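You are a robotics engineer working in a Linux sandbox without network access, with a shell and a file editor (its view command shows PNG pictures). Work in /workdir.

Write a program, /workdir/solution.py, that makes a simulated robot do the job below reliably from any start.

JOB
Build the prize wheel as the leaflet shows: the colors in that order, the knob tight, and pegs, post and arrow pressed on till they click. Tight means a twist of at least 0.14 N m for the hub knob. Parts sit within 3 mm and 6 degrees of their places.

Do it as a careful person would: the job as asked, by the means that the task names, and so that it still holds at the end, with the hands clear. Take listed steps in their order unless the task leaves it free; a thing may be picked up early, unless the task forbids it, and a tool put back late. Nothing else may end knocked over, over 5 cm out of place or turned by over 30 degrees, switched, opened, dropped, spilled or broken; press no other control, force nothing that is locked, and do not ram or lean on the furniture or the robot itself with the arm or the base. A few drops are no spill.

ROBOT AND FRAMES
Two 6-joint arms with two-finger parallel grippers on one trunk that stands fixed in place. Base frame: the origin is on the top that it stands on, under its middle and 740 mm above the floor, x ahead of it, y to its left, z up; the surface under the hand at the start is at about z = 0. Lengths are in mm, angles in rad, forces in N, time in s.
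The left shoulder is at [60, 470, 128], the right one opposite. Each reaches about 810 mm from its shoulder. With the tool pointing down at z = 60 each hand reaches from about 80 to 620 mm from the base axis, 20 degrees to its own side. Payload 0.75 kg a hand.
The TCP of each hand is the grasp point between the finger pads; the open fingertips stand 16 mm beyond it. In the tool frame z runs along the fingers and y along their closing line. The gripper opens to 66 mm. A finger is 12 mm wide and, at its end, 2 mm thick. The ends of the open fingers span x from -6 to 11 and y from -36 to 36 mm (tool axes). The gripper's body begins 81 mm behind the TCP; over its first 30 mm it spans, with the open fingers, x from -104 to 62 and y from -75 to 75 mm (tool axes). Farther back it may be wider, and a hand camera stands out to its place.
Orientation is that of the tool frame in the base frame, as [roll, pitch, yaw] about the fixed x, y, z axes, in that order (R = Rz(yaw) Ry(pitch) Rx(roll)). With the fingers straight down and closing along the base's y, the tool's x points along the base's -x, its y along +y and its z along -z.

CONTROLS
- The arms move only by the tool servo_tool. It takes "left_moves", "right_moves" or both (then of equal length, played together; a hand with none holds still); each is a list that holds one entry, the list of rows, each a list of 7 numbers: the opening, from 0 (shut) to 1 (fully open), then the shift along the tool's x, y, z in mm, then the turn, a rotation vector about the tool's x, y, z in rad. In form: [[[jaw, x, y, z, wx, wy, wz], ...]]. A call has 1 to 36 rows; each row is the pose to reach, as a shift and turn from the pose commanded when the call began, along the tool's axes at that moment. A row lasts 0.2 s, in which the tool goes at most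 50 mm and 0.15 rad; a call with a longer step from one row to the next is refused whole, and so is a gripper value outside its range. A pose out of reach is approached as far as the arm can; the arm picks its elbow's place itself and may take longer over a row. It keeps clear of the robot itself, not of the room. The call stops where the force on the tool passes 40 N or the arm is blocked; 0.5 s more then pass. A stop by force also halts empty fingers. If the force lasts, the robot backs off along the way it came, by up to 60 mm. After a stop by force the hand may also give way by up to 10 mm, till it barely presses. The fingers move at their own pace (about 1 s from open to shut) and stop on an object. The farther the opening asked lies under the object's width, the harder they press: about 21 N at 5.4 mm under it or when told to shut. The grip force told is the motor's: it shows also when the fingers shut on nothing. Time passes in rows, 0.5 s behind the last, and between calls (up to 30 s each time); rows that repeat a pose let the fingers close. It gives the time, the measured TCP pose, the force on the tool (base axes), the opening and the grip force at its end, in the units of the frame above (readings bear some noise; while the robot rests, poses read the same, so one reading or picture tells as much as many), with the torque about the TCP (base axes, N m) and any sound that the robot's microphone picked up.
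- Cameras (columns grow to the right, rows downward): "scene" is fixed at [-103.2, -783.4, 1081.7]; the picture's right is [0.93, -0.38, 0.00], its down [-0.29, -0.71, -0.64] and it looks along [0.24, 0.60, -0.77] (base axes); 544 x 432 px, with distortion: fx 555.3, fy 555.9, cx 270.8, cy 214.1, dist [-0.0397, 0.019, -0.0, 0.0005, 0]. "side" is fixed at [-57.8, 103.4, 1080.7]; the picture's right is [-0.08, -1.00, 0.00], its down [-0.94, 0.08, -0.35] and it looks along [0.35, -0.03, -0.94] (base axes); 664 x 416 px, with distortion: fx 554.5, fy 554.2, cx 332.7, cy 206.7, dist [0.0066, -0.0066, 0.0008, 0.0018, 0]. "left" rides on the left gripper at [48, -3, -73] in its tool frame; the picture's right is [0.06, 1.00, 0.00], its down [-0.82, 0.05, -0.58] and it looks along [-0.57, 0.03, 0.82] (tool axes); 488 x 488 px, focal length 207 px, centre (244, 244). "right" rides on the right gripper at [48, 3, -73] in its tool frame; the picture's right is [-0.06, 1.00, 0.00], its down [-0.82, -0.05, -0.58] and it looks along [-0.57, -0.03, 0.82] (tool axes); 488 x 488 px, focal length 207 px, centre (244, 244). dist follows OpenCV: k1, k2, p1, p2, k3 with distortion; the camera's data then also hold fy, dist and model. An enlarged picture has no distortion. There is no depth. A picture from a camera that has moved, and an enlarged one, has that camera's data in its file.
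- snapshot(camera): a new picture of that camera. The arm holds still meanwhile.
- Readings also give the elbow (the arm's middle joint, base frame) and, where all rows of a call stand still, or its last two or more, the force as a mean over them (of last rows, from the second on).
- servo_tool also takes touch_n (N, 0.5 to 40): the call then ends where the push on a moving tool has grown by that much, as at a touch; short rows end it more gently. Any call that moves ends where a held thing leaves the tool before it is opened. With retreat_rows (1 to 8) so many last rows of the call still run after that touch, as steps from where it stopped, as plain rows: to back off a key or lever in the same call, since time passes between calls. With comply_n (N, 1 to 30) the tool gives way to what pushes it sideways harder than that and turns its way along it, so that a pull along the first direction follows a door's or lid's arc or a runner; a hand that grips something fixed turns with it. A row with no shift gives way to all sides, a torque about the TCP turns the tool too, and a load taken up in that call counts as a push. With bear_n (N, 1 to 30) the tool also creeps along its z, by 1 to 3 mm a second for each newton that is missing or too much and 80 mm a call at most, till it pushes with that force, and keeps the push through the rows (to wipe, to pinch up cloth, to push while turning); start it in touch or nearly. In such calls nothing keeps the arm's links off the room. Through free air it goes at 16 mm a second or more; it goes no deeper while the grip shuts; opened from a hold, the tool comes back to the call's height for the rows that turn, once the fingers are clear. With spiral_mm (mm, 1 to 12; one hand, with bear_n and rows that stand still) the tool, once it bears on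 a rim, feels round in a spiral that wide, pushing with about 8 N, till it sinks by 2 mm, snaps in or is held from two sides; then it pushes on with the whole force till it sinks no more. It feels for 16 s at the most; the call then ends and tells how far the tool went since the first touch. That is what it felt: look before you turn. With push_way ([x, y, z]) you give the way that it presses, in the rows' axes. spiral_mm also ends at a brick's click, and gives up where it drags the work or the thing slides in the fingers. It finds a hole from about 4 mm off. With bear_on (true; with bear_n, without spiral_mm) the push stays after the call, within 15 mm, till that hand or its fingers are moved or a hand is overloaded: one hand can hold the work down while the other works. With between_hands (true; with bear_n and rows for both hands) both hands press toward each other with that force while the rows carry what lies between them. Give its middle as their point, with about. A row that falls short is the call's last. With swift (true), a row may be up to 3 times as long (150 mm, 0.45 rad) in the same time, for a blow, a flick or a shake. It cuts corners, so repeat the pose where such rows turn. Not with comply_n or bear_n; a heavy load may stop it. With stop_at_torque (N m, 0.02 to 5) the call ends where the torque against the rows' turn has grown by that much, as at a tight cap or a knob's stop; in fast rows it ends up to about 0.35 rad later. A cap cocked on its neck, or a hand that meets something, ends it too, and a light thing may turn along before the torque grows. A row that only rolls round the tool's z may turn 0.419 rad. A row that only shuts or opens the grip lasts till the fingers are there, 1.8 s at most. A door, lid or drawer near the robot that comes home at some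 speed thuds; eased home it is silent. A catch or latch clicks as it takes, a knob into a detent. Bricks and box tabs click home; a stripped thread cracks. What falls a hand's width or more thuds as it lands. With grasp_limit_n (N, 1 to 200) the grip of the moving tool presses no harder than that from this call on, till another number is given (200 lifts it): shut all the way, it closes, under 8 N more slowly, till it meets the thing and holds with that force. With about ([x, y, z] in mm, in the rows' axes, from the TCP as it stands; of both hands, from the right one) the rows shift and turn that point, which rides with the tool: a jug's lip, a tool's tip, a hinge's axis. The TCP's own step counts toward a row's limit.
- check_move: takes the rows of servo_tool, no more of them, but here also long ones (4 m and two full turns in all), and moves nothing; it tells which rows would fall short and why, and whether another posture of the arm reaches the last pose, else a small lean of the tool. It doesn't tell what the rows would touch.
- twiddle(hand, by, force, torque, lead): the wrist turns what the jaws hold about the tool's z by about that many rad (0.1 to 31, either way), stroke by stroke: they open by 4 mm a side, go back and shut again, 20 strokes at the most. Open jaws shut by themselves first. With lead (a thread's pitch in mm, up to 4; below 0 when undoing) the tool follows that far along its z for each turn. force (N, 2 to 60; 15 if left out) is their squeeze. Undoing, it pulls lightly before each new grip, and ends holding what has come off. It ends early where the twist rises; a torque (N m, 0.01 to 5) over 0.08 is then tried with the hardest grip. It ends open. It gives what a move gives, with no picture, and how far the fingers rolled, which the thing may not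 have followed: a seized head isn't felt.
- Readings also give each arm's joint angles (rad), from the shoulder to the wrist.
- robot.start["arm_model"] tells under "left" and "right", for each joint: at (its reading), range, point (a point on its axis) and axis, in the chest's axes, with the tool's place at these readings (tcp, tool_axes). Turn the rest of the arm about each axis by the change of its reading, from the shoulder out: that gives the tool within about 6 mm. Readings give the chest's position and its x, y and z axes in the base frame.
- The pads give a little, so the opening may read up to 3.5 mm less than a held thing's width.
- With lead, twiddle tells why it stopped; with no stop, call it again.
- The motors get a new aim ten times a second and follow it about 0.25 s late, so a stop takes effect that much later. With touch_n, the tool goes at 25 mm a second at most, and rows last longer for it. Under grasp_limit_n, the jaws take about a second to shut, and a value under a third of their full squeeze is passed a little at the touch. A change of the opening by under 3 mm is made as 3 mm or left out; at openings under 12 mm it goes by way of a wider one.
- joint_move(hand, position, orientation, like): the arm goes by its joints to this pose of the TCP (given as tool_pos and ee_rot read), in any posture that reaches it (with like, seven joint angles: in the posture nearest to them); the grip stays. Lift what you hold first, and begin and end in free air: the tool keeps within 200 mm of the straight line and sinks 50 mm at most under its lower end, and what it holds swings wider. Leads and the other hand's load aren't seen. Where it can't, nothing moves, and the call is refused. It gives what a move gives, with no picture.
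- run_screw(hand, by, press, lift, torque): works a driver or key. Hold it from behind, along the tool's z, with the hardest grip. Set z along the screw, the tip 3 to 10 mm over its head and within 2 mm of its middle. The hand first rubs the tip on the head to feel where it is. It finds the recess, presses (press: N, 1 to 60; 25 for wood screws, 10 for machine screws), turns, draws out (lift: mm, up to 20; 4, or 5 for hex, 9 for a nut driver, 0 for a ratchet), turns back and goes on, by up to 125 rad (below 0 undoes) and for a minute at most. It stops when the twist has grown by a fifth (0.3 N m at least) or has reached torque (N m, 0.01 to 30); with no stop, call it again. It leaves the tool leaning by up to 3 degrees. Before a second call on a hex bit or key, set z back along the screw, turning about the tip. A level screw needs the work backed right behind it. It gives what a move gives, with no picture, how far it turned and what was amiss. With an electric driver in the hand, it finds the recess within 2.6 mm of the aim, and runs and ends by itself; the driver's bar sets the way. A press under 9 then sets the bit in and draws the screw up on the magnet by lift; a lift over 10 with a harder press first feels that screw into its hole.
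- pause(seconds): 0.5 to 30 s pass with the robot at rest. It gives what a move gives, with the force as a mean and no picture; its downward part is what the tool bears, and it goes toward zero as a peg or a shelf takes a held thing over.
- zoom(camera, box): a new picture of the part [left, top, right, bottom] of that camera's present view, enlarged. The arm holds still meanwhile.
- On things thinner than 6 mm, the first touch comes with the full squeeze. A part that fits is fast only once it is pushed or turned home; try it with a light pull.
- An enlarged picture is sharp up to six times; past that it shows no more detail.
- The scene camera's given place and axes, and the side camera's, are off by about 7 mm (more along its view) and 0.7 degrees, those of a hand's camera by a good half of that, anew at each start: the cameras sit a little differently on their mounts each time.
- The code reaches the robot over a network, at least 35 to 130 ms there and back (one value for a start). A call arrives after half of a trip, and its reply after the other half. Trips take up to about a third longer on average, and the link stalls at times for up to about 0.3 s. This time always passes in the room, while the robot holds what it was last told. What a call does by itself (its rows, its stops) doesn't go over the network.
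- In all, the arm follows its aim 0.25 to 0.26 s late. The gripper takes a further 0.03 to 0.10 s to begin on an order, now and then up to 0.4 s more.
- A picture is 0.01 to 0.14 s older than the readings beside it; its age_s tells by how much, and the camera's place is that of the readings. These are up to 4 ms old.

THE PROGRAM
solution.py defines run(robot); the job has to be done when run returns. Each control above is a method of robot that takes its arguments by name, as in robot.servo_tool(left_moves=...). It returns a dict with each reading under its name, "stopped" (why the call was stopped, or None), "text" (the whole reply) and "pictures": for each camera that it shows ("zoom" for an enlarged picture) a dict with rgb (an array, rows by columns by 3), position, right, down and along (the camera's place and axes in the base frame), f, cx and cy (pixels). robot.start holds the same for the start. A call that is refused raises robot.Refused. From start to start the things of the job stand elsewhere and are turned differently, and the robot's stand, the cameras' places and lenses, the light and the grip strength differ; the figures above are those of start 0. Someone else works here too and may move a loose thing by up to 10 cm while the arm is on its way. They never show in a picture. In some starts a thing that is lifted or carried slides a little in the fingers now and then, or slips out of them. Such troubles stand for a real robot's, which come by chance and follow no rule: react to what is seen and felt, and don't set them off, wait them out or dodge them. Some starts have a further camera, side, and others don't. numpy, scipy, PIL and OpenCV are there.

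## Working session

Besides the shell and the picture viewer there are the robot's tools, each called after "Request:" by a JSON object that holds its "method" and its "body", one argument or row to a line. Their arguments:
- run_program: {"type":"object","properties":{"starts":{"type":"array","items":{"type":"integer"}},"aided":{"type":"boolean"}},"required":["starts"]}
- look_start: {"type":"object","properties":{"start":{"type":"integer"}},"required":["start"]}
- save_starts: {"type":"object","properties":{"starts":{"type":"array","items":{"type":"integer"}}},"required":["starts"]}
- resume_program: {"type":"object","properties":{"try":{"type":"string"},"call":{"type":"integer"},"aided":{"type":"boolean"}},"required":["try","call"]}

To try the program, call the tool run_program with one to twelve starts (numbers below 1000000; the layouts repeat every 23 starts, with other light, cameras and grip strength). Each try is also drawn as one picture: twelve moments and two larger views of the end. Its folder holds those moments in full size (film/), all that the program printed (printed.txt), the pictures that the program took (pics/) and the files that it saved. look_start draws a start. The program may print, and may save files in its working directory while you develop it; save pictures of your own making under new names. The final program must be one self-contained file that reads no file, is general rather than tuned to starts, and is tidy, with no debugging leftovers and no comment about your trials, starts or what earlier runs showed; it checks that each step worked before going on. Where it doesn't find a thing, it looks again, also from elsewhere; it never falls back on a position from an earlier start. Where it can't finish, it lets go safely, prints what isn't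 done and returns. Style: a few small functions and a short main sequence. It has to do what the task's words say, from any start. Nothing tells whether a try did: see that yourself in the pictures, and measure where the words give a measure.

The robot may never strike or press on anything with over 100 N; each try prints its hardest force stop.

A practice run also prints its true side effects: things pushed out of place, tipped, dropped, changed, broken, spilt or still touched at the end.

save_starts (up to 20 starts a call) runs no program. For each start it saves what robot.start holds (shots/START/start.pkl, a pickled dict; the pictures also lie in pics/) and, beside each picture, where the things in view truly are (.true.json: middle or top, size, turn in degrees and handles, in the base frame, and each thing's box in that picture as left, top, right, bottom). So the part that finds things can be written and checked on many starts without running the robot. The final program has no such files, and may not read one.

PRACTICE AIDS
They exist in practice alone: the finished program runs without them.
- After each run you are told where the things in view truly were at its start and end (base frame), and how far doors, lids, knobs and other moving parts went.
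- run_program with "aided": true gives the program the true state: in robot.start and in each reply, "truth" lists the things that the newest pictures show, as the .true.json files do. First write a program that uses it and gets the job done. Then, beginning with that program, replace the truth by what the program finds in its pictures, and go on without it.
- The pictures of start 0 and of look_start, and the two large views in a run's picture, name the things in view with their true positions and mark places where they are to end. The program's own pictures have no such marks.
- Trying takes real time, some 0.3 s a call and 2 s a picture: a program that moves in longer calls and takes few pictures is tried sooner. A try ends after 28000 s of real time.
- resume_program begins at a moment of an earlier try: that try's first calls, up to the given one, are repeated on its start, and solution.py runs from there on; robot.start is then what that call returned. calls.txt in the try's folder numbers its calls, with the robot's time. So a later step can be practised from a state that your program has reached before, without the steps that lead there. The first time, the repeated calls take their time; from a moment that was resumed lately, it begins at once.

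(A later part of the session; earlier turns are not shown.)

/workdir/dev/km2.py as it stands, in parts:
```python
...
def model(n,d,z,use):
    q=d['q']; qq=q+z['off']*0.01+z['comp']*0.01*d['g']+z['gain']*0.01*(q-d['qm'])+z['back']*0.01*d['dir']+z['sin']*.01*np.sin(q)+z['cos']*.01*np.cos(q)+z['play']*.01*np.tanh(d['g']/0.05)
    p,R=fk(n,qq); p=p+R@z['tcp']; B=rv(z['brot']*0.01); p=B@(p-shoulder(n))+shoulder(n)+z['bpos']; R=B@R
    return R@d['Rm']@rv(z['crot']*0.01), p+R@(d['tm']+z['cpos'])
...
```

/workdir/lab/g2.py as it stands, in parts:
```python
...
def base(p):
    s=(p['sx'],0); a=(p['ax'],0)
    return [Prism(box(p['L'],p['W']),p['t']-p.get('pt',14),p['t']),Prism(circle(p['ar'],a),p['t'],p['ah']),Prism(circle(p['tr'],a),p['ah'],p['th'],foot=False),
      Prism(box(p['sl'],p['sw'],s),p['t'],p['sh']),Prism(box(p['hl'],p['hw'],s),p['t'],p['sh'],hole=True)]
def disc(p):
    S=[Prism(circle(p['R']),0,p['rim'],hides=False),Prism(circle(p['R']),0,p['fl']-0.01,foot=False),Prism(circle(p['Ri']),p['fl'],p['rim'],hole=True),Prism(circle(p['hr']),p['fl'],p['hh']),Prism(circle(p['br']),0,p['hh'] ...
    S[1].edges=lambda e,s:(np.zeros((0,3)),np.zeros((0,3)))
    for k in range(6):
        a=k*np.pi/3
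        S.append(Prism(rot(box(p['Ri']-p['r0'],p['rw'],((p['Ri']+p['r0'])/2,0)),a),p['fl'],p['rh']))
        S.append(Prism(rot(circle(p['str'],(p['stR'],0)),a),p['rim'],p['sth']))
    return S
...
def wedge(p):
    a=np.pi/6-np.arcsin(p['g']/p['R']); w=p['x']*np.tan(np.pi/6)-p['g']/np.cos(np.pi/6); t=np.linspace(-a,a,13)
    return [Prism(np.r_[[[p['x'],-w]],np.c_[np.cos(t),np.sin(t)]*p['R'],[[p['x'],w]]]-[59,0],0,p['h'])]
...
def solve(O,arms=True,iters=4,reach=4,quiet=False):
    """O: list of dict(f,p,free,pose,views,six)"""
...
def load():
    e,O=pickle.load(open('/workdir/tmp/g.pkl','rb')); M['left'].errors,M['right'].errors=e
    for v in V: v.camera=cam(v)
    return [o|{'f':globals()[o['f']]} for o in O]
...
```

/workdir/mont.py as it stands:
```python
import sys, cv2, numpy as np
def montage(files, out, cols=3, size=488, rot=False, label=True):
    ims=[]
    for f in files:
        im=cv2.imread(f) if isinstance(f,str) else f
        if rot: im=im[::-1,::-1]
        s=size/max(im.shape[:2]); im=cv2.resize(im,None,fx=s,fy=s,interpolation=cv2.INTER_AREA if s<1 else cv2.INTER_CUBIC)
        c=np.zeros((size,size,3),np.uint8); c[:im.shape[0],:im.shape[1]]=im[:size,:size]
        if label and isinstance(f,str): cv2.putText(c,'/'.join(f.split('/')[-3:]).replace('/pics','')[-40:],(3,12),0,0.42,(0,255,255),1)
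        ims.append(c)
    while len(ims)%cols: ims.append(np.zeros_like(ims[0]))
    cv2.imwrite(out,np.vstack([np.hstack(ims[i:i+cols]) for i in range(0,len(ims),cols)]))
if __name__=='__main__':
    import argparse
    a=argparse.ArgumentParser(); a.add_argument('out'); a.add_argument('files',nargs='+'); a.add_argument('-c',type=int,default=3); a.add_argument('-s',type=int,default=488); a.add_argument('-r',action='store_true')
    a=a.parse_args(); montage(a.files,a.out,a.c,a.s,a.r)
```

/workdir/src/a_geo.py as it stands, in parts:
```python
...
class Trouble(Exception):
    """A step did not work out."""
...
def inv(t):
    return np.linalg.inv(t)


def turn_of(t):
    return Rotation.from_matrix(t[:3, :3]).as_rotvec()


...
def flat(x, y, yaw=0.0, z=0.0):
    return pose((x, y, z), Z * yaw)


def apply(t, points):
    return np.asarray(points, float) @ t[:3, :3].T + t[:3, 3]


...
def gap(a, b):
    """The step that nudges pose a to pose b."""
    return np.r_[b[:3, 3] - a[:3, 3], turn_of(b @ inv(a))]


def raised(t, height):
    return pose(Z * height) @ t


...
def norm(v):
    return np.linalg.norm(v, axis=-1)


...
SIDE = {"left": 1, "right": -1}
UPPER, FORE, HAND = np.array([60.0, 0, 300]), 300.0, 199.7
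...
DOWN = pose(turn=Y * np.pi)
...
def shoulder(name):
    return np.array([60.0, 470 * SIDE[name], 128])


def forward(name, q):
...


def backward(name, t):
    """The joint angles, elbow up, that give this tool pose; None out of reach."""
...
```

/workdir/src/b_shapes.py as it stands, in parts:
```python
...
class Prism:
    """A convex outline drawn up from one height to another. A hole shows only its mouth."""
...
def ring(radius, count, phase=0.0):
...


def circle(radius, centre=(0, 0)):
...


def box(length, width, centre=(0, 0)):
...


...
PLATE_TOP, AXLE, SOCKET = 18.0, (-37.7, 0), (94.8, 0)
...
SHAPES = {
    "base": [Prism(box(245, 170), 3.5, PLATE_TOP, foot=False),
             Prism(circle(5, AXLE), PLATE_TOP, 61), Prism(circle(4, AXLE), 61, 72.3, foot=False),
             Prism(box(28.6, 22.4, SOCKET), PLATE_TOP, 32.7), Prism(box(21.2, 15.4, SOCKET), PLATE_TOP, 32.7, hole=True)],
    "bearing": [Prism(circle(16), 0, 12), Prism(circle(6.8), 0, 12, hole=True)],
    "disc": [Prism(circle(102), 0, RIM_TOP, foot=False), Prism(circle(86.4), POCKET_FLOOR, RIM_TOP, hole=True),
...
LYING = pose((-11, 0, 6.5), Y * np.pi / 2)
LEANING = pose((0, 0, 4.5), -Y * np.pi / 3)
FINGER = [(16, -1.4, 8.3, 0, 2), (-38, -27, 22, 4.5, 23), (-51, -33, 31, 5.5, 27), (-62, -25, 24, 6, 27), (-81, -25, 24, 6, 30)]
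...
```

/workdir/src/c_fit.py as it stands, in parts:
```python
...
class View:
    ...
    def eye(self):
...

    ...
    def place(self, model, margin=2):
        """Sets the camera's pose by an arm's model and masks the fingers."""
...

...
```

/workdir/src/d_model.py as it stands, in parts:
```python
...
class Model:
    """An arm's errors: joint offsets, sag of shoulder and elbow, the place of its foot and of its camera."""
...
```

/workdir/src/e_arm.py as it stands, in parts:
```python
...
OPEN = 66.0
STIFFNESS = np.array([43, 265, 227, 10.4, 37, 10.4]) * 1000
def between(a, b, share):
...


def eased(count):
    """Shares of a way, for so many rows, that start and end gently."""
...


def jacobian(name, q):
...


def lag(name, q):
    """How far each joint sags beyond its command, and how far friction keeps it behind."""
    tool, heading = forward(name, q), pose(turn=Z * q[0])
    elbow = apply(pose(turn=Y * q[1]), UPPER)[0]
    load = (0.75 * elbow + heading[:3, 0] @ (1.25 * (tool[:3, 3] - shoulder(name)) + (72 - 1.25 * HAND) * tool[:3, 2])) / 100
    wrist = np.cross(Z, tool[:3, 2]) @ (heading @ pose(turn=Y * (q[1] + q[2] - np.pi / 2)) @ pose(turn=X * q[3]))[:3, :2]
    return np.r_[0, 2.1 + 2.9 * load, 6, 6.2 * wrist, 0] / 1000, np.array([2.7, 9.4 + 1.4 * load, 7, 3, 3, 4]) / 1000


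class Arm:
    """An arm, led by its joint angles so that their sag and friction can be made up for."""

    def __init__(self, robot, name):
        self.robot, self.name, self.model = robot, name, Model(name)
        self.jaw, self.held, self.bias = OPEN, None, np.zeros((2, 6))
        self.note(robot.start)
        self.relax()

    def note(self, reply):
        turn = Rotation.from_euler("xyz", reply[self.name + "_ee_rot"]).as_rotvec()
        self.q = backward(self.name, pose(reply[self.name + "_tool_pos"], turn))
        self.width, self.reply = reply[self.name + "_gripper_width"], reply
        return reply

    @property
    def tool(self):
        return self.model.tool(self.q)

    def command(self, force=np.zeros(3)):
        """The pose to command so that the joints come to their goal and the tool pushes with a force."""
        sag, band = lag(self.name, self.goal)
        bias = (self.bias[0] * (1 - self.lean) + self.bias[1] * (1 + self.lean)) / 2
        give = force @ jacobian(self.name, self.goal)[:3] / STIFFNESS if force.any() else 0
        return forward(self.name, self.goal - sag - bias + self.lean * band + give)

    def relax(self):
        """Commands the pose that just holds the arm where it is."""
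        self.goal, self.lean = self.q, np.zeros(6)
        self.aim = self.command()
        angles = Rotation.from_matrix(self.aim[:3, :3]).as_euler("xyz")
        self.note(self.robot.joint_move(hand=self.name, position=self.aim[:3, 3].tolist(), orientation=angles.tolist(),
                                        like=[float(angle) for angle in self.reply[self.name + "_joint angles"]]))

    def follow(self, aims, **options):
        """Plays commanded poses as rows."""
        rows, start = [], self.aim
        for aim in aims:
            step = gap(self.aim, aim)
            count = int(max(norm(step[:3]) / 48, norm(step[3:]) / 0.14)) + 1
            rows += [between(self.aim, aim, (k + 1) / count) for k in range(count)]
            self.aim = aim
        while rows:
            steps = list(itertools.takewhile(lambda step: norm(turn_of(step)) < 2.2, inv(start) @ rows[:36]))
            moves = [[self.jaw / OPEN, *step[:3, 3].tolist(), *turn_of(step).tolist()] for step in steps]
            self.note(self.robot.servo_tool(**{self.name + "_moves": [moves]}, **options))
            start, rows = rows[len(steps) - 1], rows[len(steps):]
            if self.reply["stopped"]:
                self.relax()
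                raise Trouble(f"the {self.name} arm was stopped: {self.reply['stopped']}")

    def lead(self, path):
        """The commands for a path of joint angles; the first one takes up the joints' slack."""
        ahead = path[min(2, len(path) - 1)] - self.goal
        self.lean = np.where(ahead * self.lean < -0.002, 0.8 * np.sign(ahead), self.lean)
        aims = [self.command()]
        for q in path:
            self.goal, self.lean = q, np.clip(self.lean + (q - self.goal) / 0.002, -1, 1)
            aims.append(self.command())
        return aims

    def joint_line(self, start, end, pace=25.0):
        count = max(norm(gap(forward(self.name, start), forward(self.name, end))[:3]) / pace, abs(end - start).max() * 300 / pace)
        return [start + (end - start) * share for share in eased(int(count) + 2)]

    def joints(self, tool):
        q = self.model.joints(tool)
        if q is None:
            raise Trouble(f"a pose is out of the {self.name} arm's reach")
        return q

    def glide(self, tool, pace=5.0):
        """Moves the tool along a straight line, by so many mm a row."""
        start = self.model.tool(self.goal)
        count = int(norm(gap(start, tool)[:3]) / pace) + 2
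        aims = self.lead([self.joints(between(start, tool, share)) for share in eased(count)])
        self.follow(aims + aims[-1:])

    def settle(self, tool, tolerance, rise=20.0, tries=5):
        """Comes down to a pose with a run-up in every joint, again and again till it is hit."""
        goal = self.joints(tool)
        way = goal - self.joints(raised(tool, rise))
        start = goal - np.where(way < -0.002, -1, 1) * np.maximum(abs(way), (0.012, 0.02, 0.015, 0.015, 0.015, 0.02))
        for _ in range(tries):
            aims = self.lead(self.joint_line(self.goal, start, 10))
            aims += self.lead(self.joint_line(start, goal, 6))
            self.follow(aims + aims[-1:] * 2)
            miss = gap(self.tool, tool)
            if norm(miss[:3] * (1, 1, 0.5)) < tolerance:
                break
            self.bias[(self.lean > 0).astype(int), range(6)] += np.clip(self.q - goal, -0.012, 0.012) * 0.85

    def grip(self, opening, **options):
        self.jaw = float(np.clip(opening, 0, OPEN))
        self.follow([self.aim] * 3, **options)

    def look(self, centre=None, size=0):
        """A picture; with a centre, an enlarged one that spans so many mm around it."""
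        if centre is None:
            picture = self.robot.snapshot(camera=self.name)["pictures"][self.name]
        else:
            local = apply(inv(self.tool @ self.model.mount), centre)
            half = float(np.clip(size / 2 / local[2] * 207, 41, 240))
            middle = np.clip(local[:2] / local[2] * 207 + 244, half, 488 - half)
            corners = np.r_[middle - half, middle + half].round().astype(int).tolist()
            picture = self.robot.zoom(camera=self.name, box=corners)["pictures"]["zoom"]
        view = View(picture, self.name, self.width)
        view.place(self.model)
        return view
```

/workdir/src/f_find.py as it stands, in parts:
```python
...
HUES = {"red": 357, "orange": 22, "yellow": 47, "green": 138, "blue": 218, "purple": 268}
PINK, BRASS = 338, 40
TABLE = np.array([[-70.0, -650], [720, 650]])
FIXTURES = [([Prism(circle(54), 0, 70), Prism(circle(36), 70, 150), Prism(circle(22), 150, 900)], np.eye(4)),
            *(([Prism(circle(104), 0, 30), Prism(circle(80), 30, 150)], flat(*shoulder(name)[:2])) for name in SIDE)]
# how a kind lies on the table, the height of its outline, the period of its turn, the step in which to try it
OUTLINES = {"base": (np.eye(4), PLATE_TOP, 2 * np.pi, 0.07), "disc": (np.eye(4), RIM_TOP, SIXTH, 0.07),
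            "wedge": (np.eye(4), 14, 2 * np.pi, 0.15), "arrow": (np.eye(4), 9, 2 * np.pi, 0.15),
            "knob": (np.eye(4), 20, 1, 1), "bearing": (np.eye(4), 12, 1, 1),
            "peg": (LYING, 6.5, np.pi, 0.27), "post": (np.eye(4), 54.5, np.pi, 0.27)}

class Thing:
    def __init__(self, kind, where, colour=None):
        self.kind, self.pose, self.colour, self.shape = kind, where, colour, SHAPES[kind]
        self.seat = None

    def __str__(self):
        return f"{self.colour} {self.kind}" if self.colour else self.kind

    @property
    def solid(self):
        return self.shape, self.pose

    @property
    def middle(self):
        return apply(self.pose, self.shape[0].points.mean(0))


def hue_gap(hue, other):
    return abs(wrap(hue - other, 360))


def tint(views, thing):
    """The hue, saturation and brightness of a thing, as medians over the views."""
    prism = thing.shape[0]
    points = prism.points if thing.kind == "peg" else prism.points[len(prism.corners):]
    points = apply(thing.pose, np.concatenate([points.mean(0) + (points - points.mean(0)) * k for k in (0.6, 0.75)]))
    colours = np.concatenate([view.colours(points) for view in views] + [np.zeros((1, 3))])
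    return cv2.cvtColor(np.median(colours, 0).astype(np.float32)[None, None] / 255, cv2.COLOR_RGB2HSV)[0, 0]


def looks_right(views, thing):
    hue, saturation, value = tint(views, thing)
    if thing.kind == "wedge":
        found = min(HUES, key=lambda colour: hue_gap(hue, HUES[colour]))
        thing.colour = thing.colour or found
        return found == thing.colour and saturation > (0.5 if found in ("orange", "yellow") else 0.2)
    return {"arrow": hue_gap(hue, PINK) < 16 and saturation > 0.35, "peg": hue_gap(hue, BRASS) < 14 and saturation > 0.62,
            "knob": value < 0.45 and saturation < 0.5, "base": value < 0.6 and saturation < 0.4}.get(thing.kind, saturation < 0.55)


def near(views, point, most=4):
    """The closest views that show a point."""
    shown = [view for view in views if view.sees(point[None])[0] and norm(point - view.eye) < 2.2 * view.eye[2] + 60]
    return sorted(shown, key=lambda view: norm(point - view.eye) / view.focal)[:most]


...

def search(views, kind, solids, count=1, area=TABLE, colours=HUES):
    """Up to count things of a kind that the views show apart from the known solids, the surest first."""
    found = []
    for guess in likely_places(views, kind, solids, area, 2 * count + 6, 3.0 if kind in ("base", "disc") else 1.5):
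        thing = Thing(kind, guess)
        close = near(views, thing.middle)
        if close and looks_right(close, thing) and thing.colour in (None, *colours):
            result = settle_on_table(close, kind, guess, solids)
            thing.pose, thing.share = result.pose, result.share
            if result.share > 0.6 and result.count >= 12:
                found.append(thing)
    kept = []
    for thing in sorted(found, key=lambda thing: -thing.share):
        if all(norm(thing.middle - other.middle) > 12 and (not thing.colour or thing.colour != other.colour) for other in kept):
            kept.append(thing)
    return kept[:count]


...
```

View /workdir/tmp/a.png

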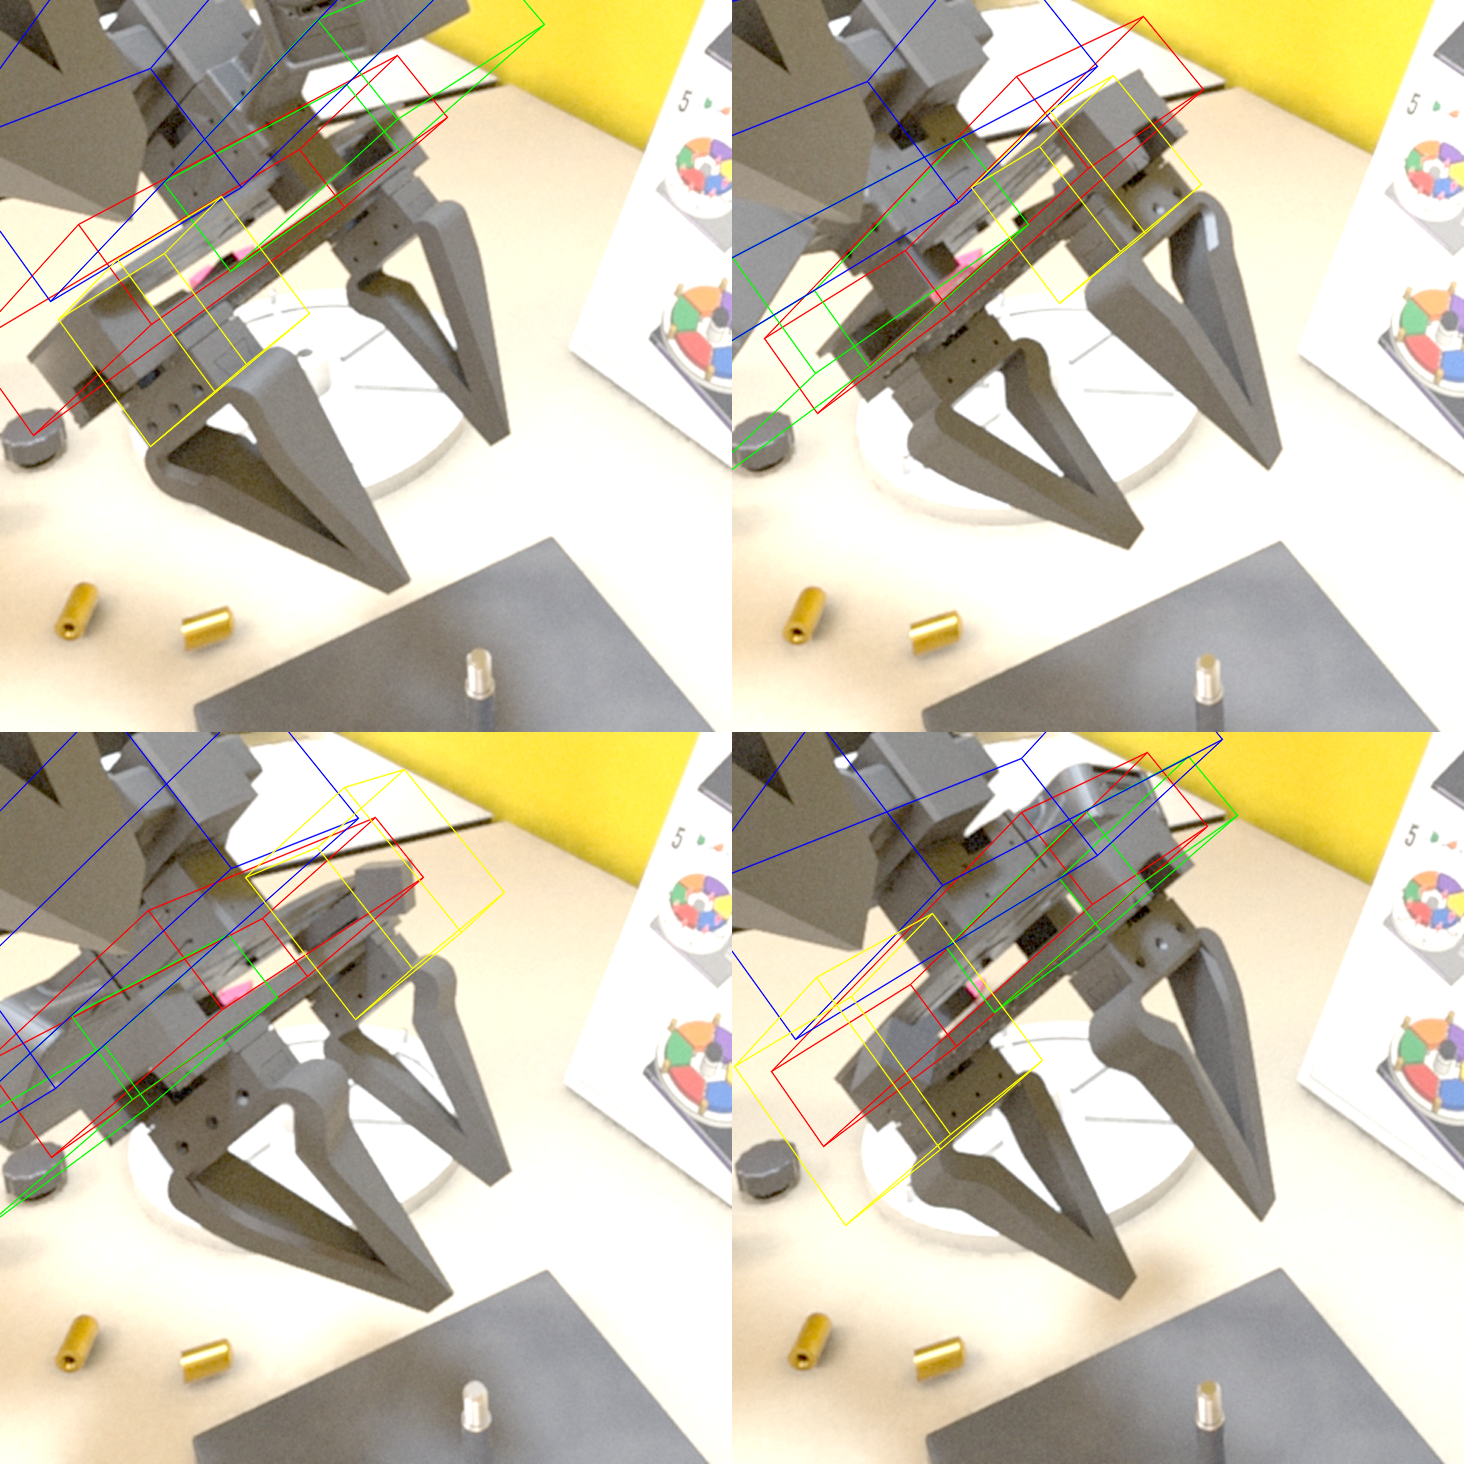

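```bash
cd /workdir && python3 - <<'EOF'
import re
s=open('src/e_arm.py').read()
a=s.index('class Arm:'); 
new='''class Arm:
    """An arm, led by its joint angles so that their sag and friction can be made up for."""

    def __init__(self, robot, name):
        self.robot, self.name, self.model = robot, name, Model(name)
        self.jaw, self.held, self.carried = OPEN, None, None
        self.note(robot.start)
        self.relax()

    def note(self, reply):
        turn = Rotation.from_euler("xyz", reply[self.name + "_ee_rot"]).as_rotvec()
        self.q = backward(self.name, pose(reply[self.name + "_tool_pos"], turn))
        self.width, self.reply = reply[self.name + "_gripper_width"], reply
        return reply

    @property
    def tool(self):
        return self.model.tool(self.q)

    def command(self, push=0.0):
        """The pose to command so that the joints come to their goal and the tool pushes down with so many N."""
        sag, band = lag(self.name, self.goal)
        give = -push * jacobian(self.name, self.goal)[2] / STIFFNESS if push else 0
        return forward(self.name, self.goal - sag + self.lean * band + self.trim + give)

    def relax(self):
        """Commands the pose that just holds the arm where it is."""
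        self.goal, self.lean, self.trim = self.q, np.zeros(6), np.zeros(6)
        self.aim = self.command()
        angles = Rotation.from_matrix(self.aim[:3, :3]).as_euler("xyz")
        self.note(self.robot.joint_move(hand=self.name, position=self.aim[:3, 3].tolist(), orientation=angles.tolist(),
                                        like=[float(angle) for angle in self.reply[self.name + "_joint angles"]]))

    def follow(self, aims, **options):
        """Plays commanded poses as rows."""
        rows, start = [], self.aim
        for aim in aims:
            step = gap(self.aim, aim)
            count = int(max(norm(step[:3]) / 48, norm(step[3:]) / 0.14)) + 1
            rows += [between(self.aim, aim, (k + 1) / count) for k in range(count)]
            self.aim = aim
        while rows:
            steps = list(itertools.takewhile(lambda step: norm(turn_of(step)) < 2.2, inv(start) @ rows[:36]))
            moves = [[self.jaw / OPEN, *step[:3, 3].tolist(), *turn_of(step).tolist()] for step in steps]
            start, rows = rows[len(steps) - 1], rows[len(steps):]
            stopped = self.note(self.robot.servo_tool(**{self.name + "_moves": [moves]}, **options))["stopped"]
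            if stopped:
                self.relax()
                raise Trouble(f"the {self.name} arm {stopped}")

    def play(self, path, rest=1):
        """Follows a path of joint angles, after taking up the joints' slack."""
        ahead = path[min(2, len(path) - 1)] - self.goal
        self.lean = np.where(abs(ahead) > 0.003, 0.7 * np.sign(ahead), self.lean)
        aims = [self.command()]
        for q in path:
            self.goal, self.lean = q, np.clip(self.lean + (q - self.goal) / 0.002, -1, 1)
            aims.append(self.command())
        self.follow(aims + aims[-1:] * rest)

    def joints(self, tool):
        q = self.model.joints(tool)
        if q is None:
            raise Trouble(f"a pose is out of the {self.name} arm's reach")
        return q

    def glide(self, tool, pace=5.0):
        """Moves the tool along a straight line, by so many mm a row."""
        start = self.model.tool(self.goal)
        step = gap(start, tool)
        count = int(max(norm(step[:3]), 150 * norm(step[3:])) / pace) + 2
        self.play([self.joints(between(start, tool, share)) for share in eased(count)])

    def settle(self, tool, point, tolerance):
        """Brings a point that rides with the tool to where this pose has it, by the wrist and the shoulder alone."""
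        self.glide(tool, 4)
        self.lean[:] = 0
        used, last = [1, 3, 4], np.zeros(3)
        for _ in range(12):
            miss = apply(tool, point) - apply(self.tool, point)
            if norm(miss[:2]) < tolerance and abs(miss[2]) < 0.9:
                break
            slopes = jacobian(self.name, self.q)[:, used]
            slopes = slopes[:3] + np.cross(slopes[3:].T, self.tool[:3, :3] @ point).T
            step = np.linalg.solve(slopes.T @ slopes + np.eye(3) * 400, slopes.T @ miss)
            step = np.clip(step, -0.02, 0.02) * (abs(step) * norm(slopes.T) > (0.7, 0.2, 0.2))
            way = np.where(step, np.sign(step), last)
            self.trim[used] += step * 0.8 + (way - last) * lag(self.name, self.q)[1][used] * 0.6
            last = way
            self.follow([self.command()] * 2)
        self.trim[used] -= last * lag(self.name, self.q)[1][used] * 0.6
        dbg('settle', _, miss)  #D

    def dip(self, depth):
        """Lowers the tool a little by the shoulder alone, which keeps the other joints still."""
        step = np.eye(6)[1] * depth / -jacobian(self.name, self.goal)[2, 1]
        self.play([self.goal + step * share for share in np.linspace(0, 1, int(abs(depth) / 1.5) + 2)[1:]], 2)

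    def grip(self, opening, **options):
        self.jaw = float(np.clip(opening, 0, OPEN))
        self.follow([self.aim] * 3, **options)

'''
s=s[:a]+new+s[s.index('    def look(self'):]
s=s.replace('''def lag(name, q):''','''def joint_line(name, start, end, pace):
    """Joint angles from one posture to another, by about so many mm a row."""
    length = max(norm(gap(forward(name, start), forward(name, end))[:3]), abs(end - start).max() * 350)
    return [start + (end - start) * share for share in eased(int(length / pace) + 2)]


def lag(name, q):''')
open('src/e_arm.py','w').write(s)

s=open('src/f_find.py').read()
a=s.index('class Thing:'); b=s.index('def hue_gap')
s=s[:a]+'''class Thing:
    """A part. Once it is mounted on a parent, its place counts in that parent's frame."""

    def __init__(self, kind, where):
        self.kind, self.shape, self.place = kind, SHAPES[kind], where
        self.parent = self.colour = self.hue = None

    def __str__(self):
        return f"{self.colour} {self.kind}" if self.colour else self.kind

    @property
    def pose(self):
        return self.parent.pose @ self.place if self.parent else self.place

    @pose.setter
    def pose(self, where):
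        self.place = inv(self.parent.pose) @ where if self.parent else where

    @property
    def solid(self):
        return self.shape, self.pose

    @property
    def middle(self):
        return apply(self.pose, extent(self.kind)[0])


def extent(kind):
    """The middle of a kind's shape, and its length from corner to corner."""
    points = np.concatenate([prism.points for prism in SHAPES[kind]])
    return (points.min(0) + points.max(0)) / 2, norm(points.max(0) - points.min(0))


'''+s[b:]
a=s.index('    if thing.kind == "wedge":\n        found'); b=s.index('def near(')
s=s[:a]+'''    thing.hue = hue
    return {"wedge": saturation > (0.5 if hue_gap(hue, 35) < 25 else 0.2), "arrow": hue_gap(hue, PINK) < 16 and saturation > 0.35,
            "peg": hue_gap(hue, BRASS) < 14 and saturation > 0.62, "knob": value < 0.45 and saturation < 0.5,
            "base": value < 0.6 and saturation < 0.4}.get(thing.kind, saturation < 0.55)


def name_colours(wedges):
    misses = [[hue_gap(wedge.hue, hue) ** 2 for hue in HUES.values()] for wedge in wedges]
    for row, column in zip(*optimize.linear_sum_assignment(misses)):
        wedges[row].colour = list(HUES)[column]


'''+s[b:]
s=s.replace("area=TABLE, colours=HUES):","area=TABLE):").replace(" and thing.colour in (None, *colours):",":")
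s=s.replace(" > 12 and (not thing.colour or thing.colour != other.colour) for other"," > 12 for other")
s=s.replace('''FIXTURES = [([Prism(circle(54), 0, 70), Prism(circle(36), 70, 150), Prism(circle(22), 150, 900)], np.eye(4)),
            *(([Prism(circle(104), 0, 30), Prism(circle(80), 30, 150)], flat(*shoulder(name)[:2])) for name in SIDE)]''',
'''MAST = [Prism(circle(54), 0, 70), Prism(circle(36), 70, 150), Prism(circle(22), 150, 900)]
ARM_FOOT = [Prism(circle(104), 0, 30), Prism(circle(80), 30, 150), Prism(circle(50), 150, 300)]
WALL = [Prism(box(20, 1500, (790, 0)), 0, 900)]
FIXTURES = [(MAST + WALL, np.eye(4)), *((ARM_FOOT, flat(*shoulder(name)[:2])) for name in SIDE)]''')
open('src/f_find.py','w').write(s)
EOF
cat > src/g_room.py <<'EOF'


# ---------------------------------------------------------------- keeping the arms clear

def surface(low, high, step=14):
    """Points on the faces of a box."""
    axes = [np.linspace(a, b, int((b - a) / step) + 2) for a, b in zip(low, high)]
    grid = np.stack(np.meshgrid(*axes), -1).reshape(-1, 3)
    return grid[(np.isclose(grid, low) | np.isclose(grid, high)).any(1)]


def finger_skin():
    sections, points = np.array(FINGER)[::-1], []
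    for z in 16 - np.linspace(0, 97 ** 0.7, 24) ** (1 / 0.7):
        x0, x1, y0, y1 = (np.interp(z, sections[:, 0], column) for column in sections.T[1:])
        points += [(x, y, z) for x in np.linspace(x0, x1, 9) for y in (y0, y1)]
    return np.array(points)


def leaflet_steps(width):
    return [Prism(box(10, width, (x, 0)), -3, 0) for x in range(5, 301, 10)]


SKIN = finger_skin()
BODY = np.concatenate([surface((-25, -76, -111), (25, 76, -81)), surface((-104, -40, -111), (0, 40, -81)),
                       surface((-135, -40, -165), (0, 40, -111)), surface((25, -22, -100), (68, 22, -60)),
                       surface((-32, -36, -230), (32, 36, -111))])
EASY = np.array([[-2.6, -1.5, 0.26, -2.0, 0.3, -2.9], [2.6, 1.17, 2.95, 2.0, 2.12, 2.9]])
SAFE_HEIGHT = 110.0


def finger_points(opening):
    half = SKIN + Y * opening / 2
    return np.r_[half, half * (1, -1, 1)]


def strain(q):
    """A cost for joint angles near their limits or a stretched posture; infinite beyond."""
    spare = -1 if q is None else np.minimum(q - EASY[0], (EASY[1] - q) * (1, 3, 1, 1, 1.5, 1))
    return np.inf if np.min(spare) < 0 else 3 * np.clip(0.45 - spare, 0, None).sum() + 0.3 * abs(q[3]) + 0.1 * abs(q[5])


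def within_reach(arm, tool):
    """The joint angles for a pose, drawn toward the shoulder as far as needed; and by how much."""
    inward = (shoulder(arm.name) - apply(tool, -Z * HAND)) * (1, 1, 0)
    for pull in range(0, 160, 6):
        q = arm.model.joints(pose(inward / norm(inward) * pull) @ tool)
        if q is not None and q[2] > EASY[0, 2]:
            return q, pull
    return None, 0


def column(arm, tool, load=(), step=12):
    """The joint angles on the way up from a pose, till the hand and its load are at a safe height."""
    lowest = apply(tool, np.r_[finger_points(OPEN), BODY, np.reshape(load, (-1, 3))])[:, 2].min()
    height = max(SAFE_HEIGHT - lowest, 1)
    return [within_reach(arm, raised(tool, height * share))[0] for share in eased(int(height / step) + 2)]


class Room:
    """The heights of all that stands on the table, grown sideways by several margins."""

    CORNER, SIZE = np.array([-350, -850]), (1250, 1700)

    def __init__(self, solids):
        pieces = [apply(where, prism.points) for shape, where in solids for prism in shape if prism.hides]
        self.heights = np.zeros(self.SIZE, np.int16)
        for points in sorted(pieces, key=lambda points: points[:, 2].max()):
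            hull = cv2.convexHull((points[:, :2] - self.CORNER)[:, ::-1].round().astype(np.int32))
            cv2.fillConvexPoly(self.heights, hull, int(round(points[:, 2].max())))
        self.grown = {margin: cv2.dilate(self.heights, np.ones((2 * margin + 1,) * 2)) for margin in (0, 3, 7, 18)}

    def cells(self, points):
        return tuple(np.clip((points[:, :2] - self.CORNER).round().astype(int), 0, np.array(self.SIZE) - 1).T)

    def spare(self, points, margin):
        return (points[:, 2] - self.grown[margin][self.cells(points)]).min()

    def cost(self, arm, q, opening, load=(), passing=False):
        """What speaks against a posture; infinite where the arm would touch something."""
        if strain(q) == np.inf and not (passing and q is not None):
            return np.inf
        tool = arm.model.tool(q)
        elbow = apply(pose(shoulder(arm.name), Z * q[0]) @ pose(turn=Y * q[1]), UPPER)
        body = np.r_[apply(tool, BODY), np.linspace(apply(tool, -Z * HAND), elbow, 12) - Z * 35]
        fingers = apply(tool, np.r_[finger_points(opening), np.reshape(load, (-1, 3))])
        if self.spare(fingers, 0) < 0.5 or self.spare(body, 7) < 4:
            return np.inf
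        cost = 1.0 * (self.spare(body, 18) < 12)
        if passing:
            return cost + 2.0 * (self.spare(fingers, 18) < 12)
        return cost + strain(q) + 2.0 * (self.spare(fingers, 3) < 0.5) + 0.5 * (self.spare(fingers, 7) < 0.5)

    def approach_cost(self, arm, tool, opening, rise):
        """The cost of a pose that is approached from above, in a straight line over the last so many mm."""
        cost = self.cost(arm, arm.model.joints(tool), opening)
        if cost < np.inf and strain(arm.model.joints(raised(tool, SAFE_HEIGHT))) == np.inf:
            cost += 0.3 * strain(arm.model.joints(raised(tool, rise)))
            if cost < np.inf:
                cost += 0.3 * max(self.cost(arm, q, opening) for q in column(arm, tool, step=30))
        return cost

    def route(self, arm, start, end, load):
        """The best path of joint angles between two postures at a safe height."""
        def drawn_in(q):
            tool = arm.model.tool(q)
            wrist = (apply(tool, -Z * HAND) - shoulder(arm.name)) * (1, 1, 0)
            return arm.model.joints(pose(wrist * (290 / norm(wrist) - 1) + Z * 30) @ tool)

        first, last, middle = drawn_in(start), drawn_in(end), (start + end) / 2 - np.eye(6)[1] * 0.15
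        best = np.inf, None
        for vias in ([], [middle], [first], [last], [first, last]):
            stops = [start, *(via for via in vias if via is not None), end]
            path = [q for a, b in zip(stops, stops[1:]) for q in joint_line(arm.name, a, b, 30)]
            cost = sum(self.cost(arm, q, arm.width, load, True) for q in path) + 0.5 * len(vias)
            best = min(best, (cost, path), key=lambda option: option[0])
            if cost < 1.5:
                break
        if best[0] == np.inf:
            raise Trouble(f"no free way for the {arm.name} arm")
        return best[1]

    def free_spots(self, radius):
        """Places on the table with so much free room around them."""
        room = cv2.distanceTransform((self.heights == 0).astype(np.uint8), cv2.DIST_L2, 3)
        spots = np.array([(x, y) for x in range(60, 480, 15) for y in range(-420, 421, 15)])
        spare = room[self.cells(spots)] - radius
        return spots[spare > 0], spare[spare > 0]
EOF
cat > src/h_plan.py <<'EOF'


# ---------------------------------------------------------------- choosing an arm and a grip

TURNS = np.arange(24) * np.pi / 12
TILTS = (0, 0.25, -0.25, 0.5, -0.5)
TIPS = np.array([3.5, 0, 16])
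# how far above its seat a part first meets what it goes on, and how far the fingers open beyond it to let go
ENTRY = {"bearing": 55, "disc": 43, "knob": 12, "wedge": 4.5, "peg": 9.4, "post": 14.7, "arrow": 8}
LEEWAY = 7.0


class Grip:
    """The tool's pose in a part's frame, given by the middle of the fingertips. A grip that is not final only serves to move it."""

    def __init__(self, tips, yaw, tilt, width, cost=None, final=True):
        self.tool = pose(tips, Z * yaw) @ DOWN @ pose(turn=Y * tilt) @ pose(-TIPS)
        self.width, self.cost, self.final = width, 3 * abs(tilt) if cost is None else cost, final

    def opening(self, leeway=LEEWAY):
        return min(self.width + leeway, OPEN)


def upright_grips(height, sides, tilts=TILTS, **options):
    return [Grip(Z * (height + 4.8 * abs(np.sin(tilt))), yaw, tilt, width, **options) for yaw, width in sides for tilt in tilts]


def peg_grips():
    """A lying peg is taken aslant, so that the hand can stand it up; the camera's side up is best."""
    return [Grip((5 - 4.8 * np.cos(slant), 0, 13), yaw, slant * side, 13, abs(slant - 0.87) * 3 + extra, slant < 1.05)
            for yaw, side, extra in ((0, -1, 0), (np.pi, 1, 0.5)) for slant in (0.79, 0.87, 0.96, 1.25, 1.57)]


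ROUND = {width: [(yaw, width) for yaw in TURNS] for width in (13, 30, 32, 33)}
GRIPS = {"bearing": upright_grips(2.5, ROUND[32]),
         "disc": upright_grips(12, ROUND[30]),
         "knob": [Grip(pose(turn=Z * yaw)[:3, :3] @ (-TIPS[0], 0, 6), yaw, 0, 33) for yaw in TURNS] +
                 upright_grips(6, ROUND[33][::2], TILTS[1:], final=False),
         "wedge": upright_grips(6.5, [(np.pi / 2, 51), (-np.pi / 2, 51)], (0, 0.2, -0.2, 0.4, -0.4, 0.6, -0.6)),
         "peg": peg_grips() + upright_grips(7, ROUND[13][::2], (0, 0.4, -0.4)),
         "post": upright_grips(28, [(k * np.pi / 2, (13.8, 19.3)[k % 2]) for k in range(4)], (*TILTS, 0.75, -0.75)),
         "arrow": upright_grips(3, [(0, 15.7), (np.pi, 15.7)])}


def hold_cost(room, arm, where, grip, leeway, rise):
    tool = where @ grip.tool
    if tool[2, 2] > -0.4 or abs(tool[2, 1]) > 0.2:
        return np.inf
    return room.approach_cost(arm, tool, grip.opening(leeway), rise)


def options(room, arms, thing, places, leeway, rise):
    """For each arm and grip that can hold a thing at one of the places: the least cost, and that place."""
    found, known = {}, {}
    for arm, grip in itertools.product(arms, GRIPS[thing.kind]):
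        for where in places:
            key = arm.name, grip.width, (np.round(where @ grip.tool, 2) + 0.0).tobytes()
            if key not in known:
                known[key] = hold_cost(room, arm, where, grip, leeway, rise)
            if known[key] < found.get((arm, grip), (np.inf,))[0]:
                found[arm, grip] = known[key], where
    return found


def stopover(room, thing, firsts, seconds):
    """The best way to set a thing down on the table, so that it can be taken up again: cost, arm, grip and place."""
    spots, spare = room.free_spots(extent(thing.kind)[1] / 2 + 8)
    firsts, seconds = (sorted(costs, key=costs.get)[:8] for costs in (firsts, seconds))
    shoulders = {arm.name: shoulder(arm.name)[:2] for arm, _ in firsts + seconds}.values()
    far = np.max([abs(norm(spots - at) - 380) for at in shoulders], 0)
    chosen, best = [], (np.inf,) * 4
    for spot in spots[np.argsort(np.clip(far, 130, None) - 2 * np.clip(spare, 0, 25))]:
        if all(norm(spot - other) > 35 for other in chosen) and len(chosen) < (6 if best[0] < np.inf else 30):
            chosen.append(spot)
            for yaw in TURNS[::2]:
                where = flat(*spot, yaw) @ OUTLINES[thing.kind][0] @ pose(-extent(thing.kind)[0] * (1, 1, 0))
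                down, up = ([(hold_cost(room, *key[:1], where, key[1], 14, 25) + key[1].cost + rank / 8, *key) for rank, key in enumerate(keys)]
                            for keys in (firsts, seconds))
                first = min(down, key=lambda option: option[0])
                best = min(best, (first[0] + min(option[0] for option in up), *first[1:], where), key=lambda option: option[0])
    return best


def plan(room, arms, thing, seats, shunned=()):
    """The arm and grip to take a thing with, where to bring it, and whether that is one of its seats."""
    picks = options(room, arms, thing, [thing.pose], LEEWAY, 25)
    places = options(room, arms, thing, seats, LEEWAY - 2, ENTRY[thing.kind] + 12)
    firsts = {key: cost + key[1].cost + 3 * shunned.count(key) for key, (cost, _) in picks.items()}
    seconds = {key: cost + key[1].cost + 3 * shunned.count(key) for key, (cost, _) in places.items() if key[1].final}
    if not firsts or not seconds:
        raise Trouble(f"no hand can {'mount' if firsts else 'take'} the {thing}")
    direct = {key: picks[key][0] + seconds[key] for key in seconds if key in picks}
    best = min(direct, key=direct.get, default=None)
    bound = min(firsts.values()) + min(seconds.values()) + 4
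    if best is None or direct[best] > bound:
        cost, arm, grip, where = stopover(room, thing, firsts, seconds)
        if cost < np.inf and (best is None or direct[best] > bound + cost / 2):
            dbg('plan relay', thing, arm.name, GRIPS[thing.kind].index(grip), round(cost, 1), where[:2, 3], best and round(direct[best], 1))  #D
            return arm, grip, where, False
    if best is None:
        raise Trouble(f"no way to bring the {thing} to its seat")
    dbg('plan', thing, best[0].name, GRIPS[thing.kind].index(best[1]), round(picks[best][0], 1), round(seconds[best], 1))  #D
    return *best, places[best][1], True
EOF
cat >> lab/lib.py <<'EOF'
def dbg(*a): print('   ',*a)
EOF
cat > lab/p1.py <<'EOF'
from lib import *
import json,time
class FA:
    def __init__(s,n): s.name=n; s.model=Model(n); s.width=66
arms=[FA(n) for n in SIDE]
ANG=dict(yellow=30,purple=90,orange=150,green=-150,red=-90,blue=-30)
def scene(s):
    T={}
    for f in glob.glob(f'/workdir/shots/{s}/pics/*.true.json'):
        j=json.load(open(f))
        for t in j: T[t['name'],tuple(t['centre'])]=t
    out=[]
    for (k,c),t in T.items():
        a=np.radians(t['yaw']); kind=[x for x in SHAPES if x in k.split()][0]
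        w=flat(*c[:2],a-np.pi/2*(kind=='wedge'))
        if kind=='peg': w=w@LYING
        if kind=='arrow': w=w@pose((-22.6,0,0))
        th=Thing(kind,w); th.colour=k.split()[0] if kind=='wedge' else None; out.append(th)
    return out
if __name__=='__main__':
  for s in map(int,sys.argv[1:]):
    th=scene(s); get=lambda k:[t for t in th if t.kind==k]; base=get('base')[0]; disc=get('disc')[0]
    for k,w in (('post',flat(170,400,0.3)),('arrow',flat(250,470,1))):
        if not get(k): th.append(Thing(k,w))
    leaf=(leaflet_steps(424),flat(540,0)@LEANING); print('start',s); free=list(range(6))
    for k in ('bearing','disc','knob','wedge','peg','post','arrow'):
        for t in get(k):
            t0=time.time(); par=disc if k in('wedge','peg') else base
            seats={'bearing':[flat(*AXLE,a,18) for a in TURNS],'disc':[flat(*AXLE,a,30) for a in TURNS[::4]],'knob':[flat(*AXLE,a,61) for a in TURNS],
              'wedge':[flat(0,0,np.radians(ANG.get(t.colour,0)))@pose((85.3,0,7.5),Y*0.1)@pose(-X*25.5)],'peg':[flat(*ring(94,6)[j],a,12) for j in free for a in TURNS],
              'post':[flat(*SOCKET,a,18) for a in (0,np.pi)],'arrow':[flat(*SOCKET,np.pi,72.5)]}[k]
            room=Room(FIXTURES+[leaf]+[o.solid for o in th if o is not t])
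            for tr in range(3):
                try: arm,grip,w,fin=plan(room,arms,t,[par.pose@x for x in seats])
                except Trouble as e: print('   !!',e,t.pose[:2,3]); w=par.pose@seats[0]; break
                t.pose=w
                if fin: break
            t.pose=w
            if k=='disc': t.pose=base.pose@seats[0]
            if k=='wedge': t.pose=w@pose(turn=-Y*.1)@pose(-Z*2.5)
            if k=='peg': free.remove(int(np.argmin(norm(ring(94,6)-(inv(disc.pose)@w)[:2,3]))))
            if time.time()-t0>4: print('      t',round(time.time()-t0))
EOF
cd lab && python3 p1.py 2 5
```

```text
Traceback (most recent call last):
  File "/workdir/lab/p1.py", line 22, in <module>
    th=scene(s); get=lambda k:[t for t in th if t.kind==k]; base=get('base')[0]; disc=get('disc')[0]
  File "/workdir/lab/p1.py", line 11, in scene
    for t in j: T[t['name'],tuple(t['centre'])]=t
                  ~^^^^^^^^
TypeError: string indices must be integers, not 'str'
```

```bash
cd /workdir/lab && head -c 400 ../shots/2/pics/*side.true.json; sed -i "s/for t in j: T/for t in [v for v in j.values() if isinstance(v,list)][0]: T/" p1.py; python3 p1.py 2 5
```

```text
{"time_s": 0.0, "things": [{"name": "wheel base", "centre": [336.0, 87.0, 37.0], "size": [245.0, 170.0, 73.0], "yaw": -85.0, "tilt": 0, "foot_top_z": [0.0, 73.0], "box": [217, 143, 329, 226]}, {"name": "thrust bearing", "centre": [203.0, 122.0, 6.0], "size": [32.0, 32.0, 12.0], "yaw": 19.0, "tilt": 0, "foot_top_z": [0.0, 12.0], "box": [238, 226, 252, 240]}, {"name": "prize wheel disc", "centre": [start 2
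    plan bearing left 90 0.0 0.0
    plan disc left 30 0.0 0.0
    plan knob left 1 0.0 0.0
    plan red wedge right 11 0.7 1.8
    plan blue wedge right 7 0.1 1.1
    plan yellow wedge left 9 0.5 1.3
    plan relay purple wedge right 0 0.3 [150.05 -15.  ] None
    plan purple wedge left 7 0.0 0.6
    plan relay orange wedge right 7 0.3 [180.   -14.95] None
    plan orange wedge left 7 0.1 0.6
    plan relay green wedge right 0 0.0 [150.05 -15.  ] None
    plan green wedge left 7 0.0 0.7
    plan peg left 2 0.1 1.2
    plan relay peg left 3 2.6 [215.5    39.526] None
    plan peg left 2 0.2 1.2
    plan peg left 5 1.4 1.2
    plan relay peg right 4 3.0 [200.5   -24.526] None
    plan peg right 2 0.2 1.3
    plan peg right 2 0.7 3.2
    plan peg right 6 0.4 3.4
    plan post left 24 1.2 1.8
    plan arrow left 5 0.6 0.7
start 5
    plan bearing right 25 0.0 0.0
    plan disc left 25 0.0 0.3
    plan relay knob left 50 2.8 [195.  30.] None
    plan knob right 11 0.1 0.0
    plan red wedge right 7 0.5 0.6
    plan blue wedge right 7 0.2 0.7
    plan yellow wedge right 0 1.4 0.6
    plan purple wedge right 0 0.2 0.8
    plan relay orange wedge right 7 0.7 [  90.   -104.95] None
    plan orange wedge left 7 0.6 0.6
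    plan green wedge right 7 0.1 0.8
    plan relay peg right 3 3.3 [99.5   -9.526] None
    plan peg left 2 1.0 1.2
      t 4
    plan relay peg left 3 3.5 [185.5    24.526] None
    plan peg left 7 0.6 1.8
      t 4
    plan peg left 2 0.9 1.4
    plan peg right 7 2.4 1.7
    plan relay peg left 8 4.1 [144.5    20.474] None
    plan peg left 1 1.8 0.9
    plan peg right 2 0.2 1.2
    plan relay post left 24 1.9 [135.  75.] None
    plan post right 7 0.0 0.1
    plan relay arrow left 0 0.1 [105.     82.575] None
    plan arrow right 5 0.0 0.7
```

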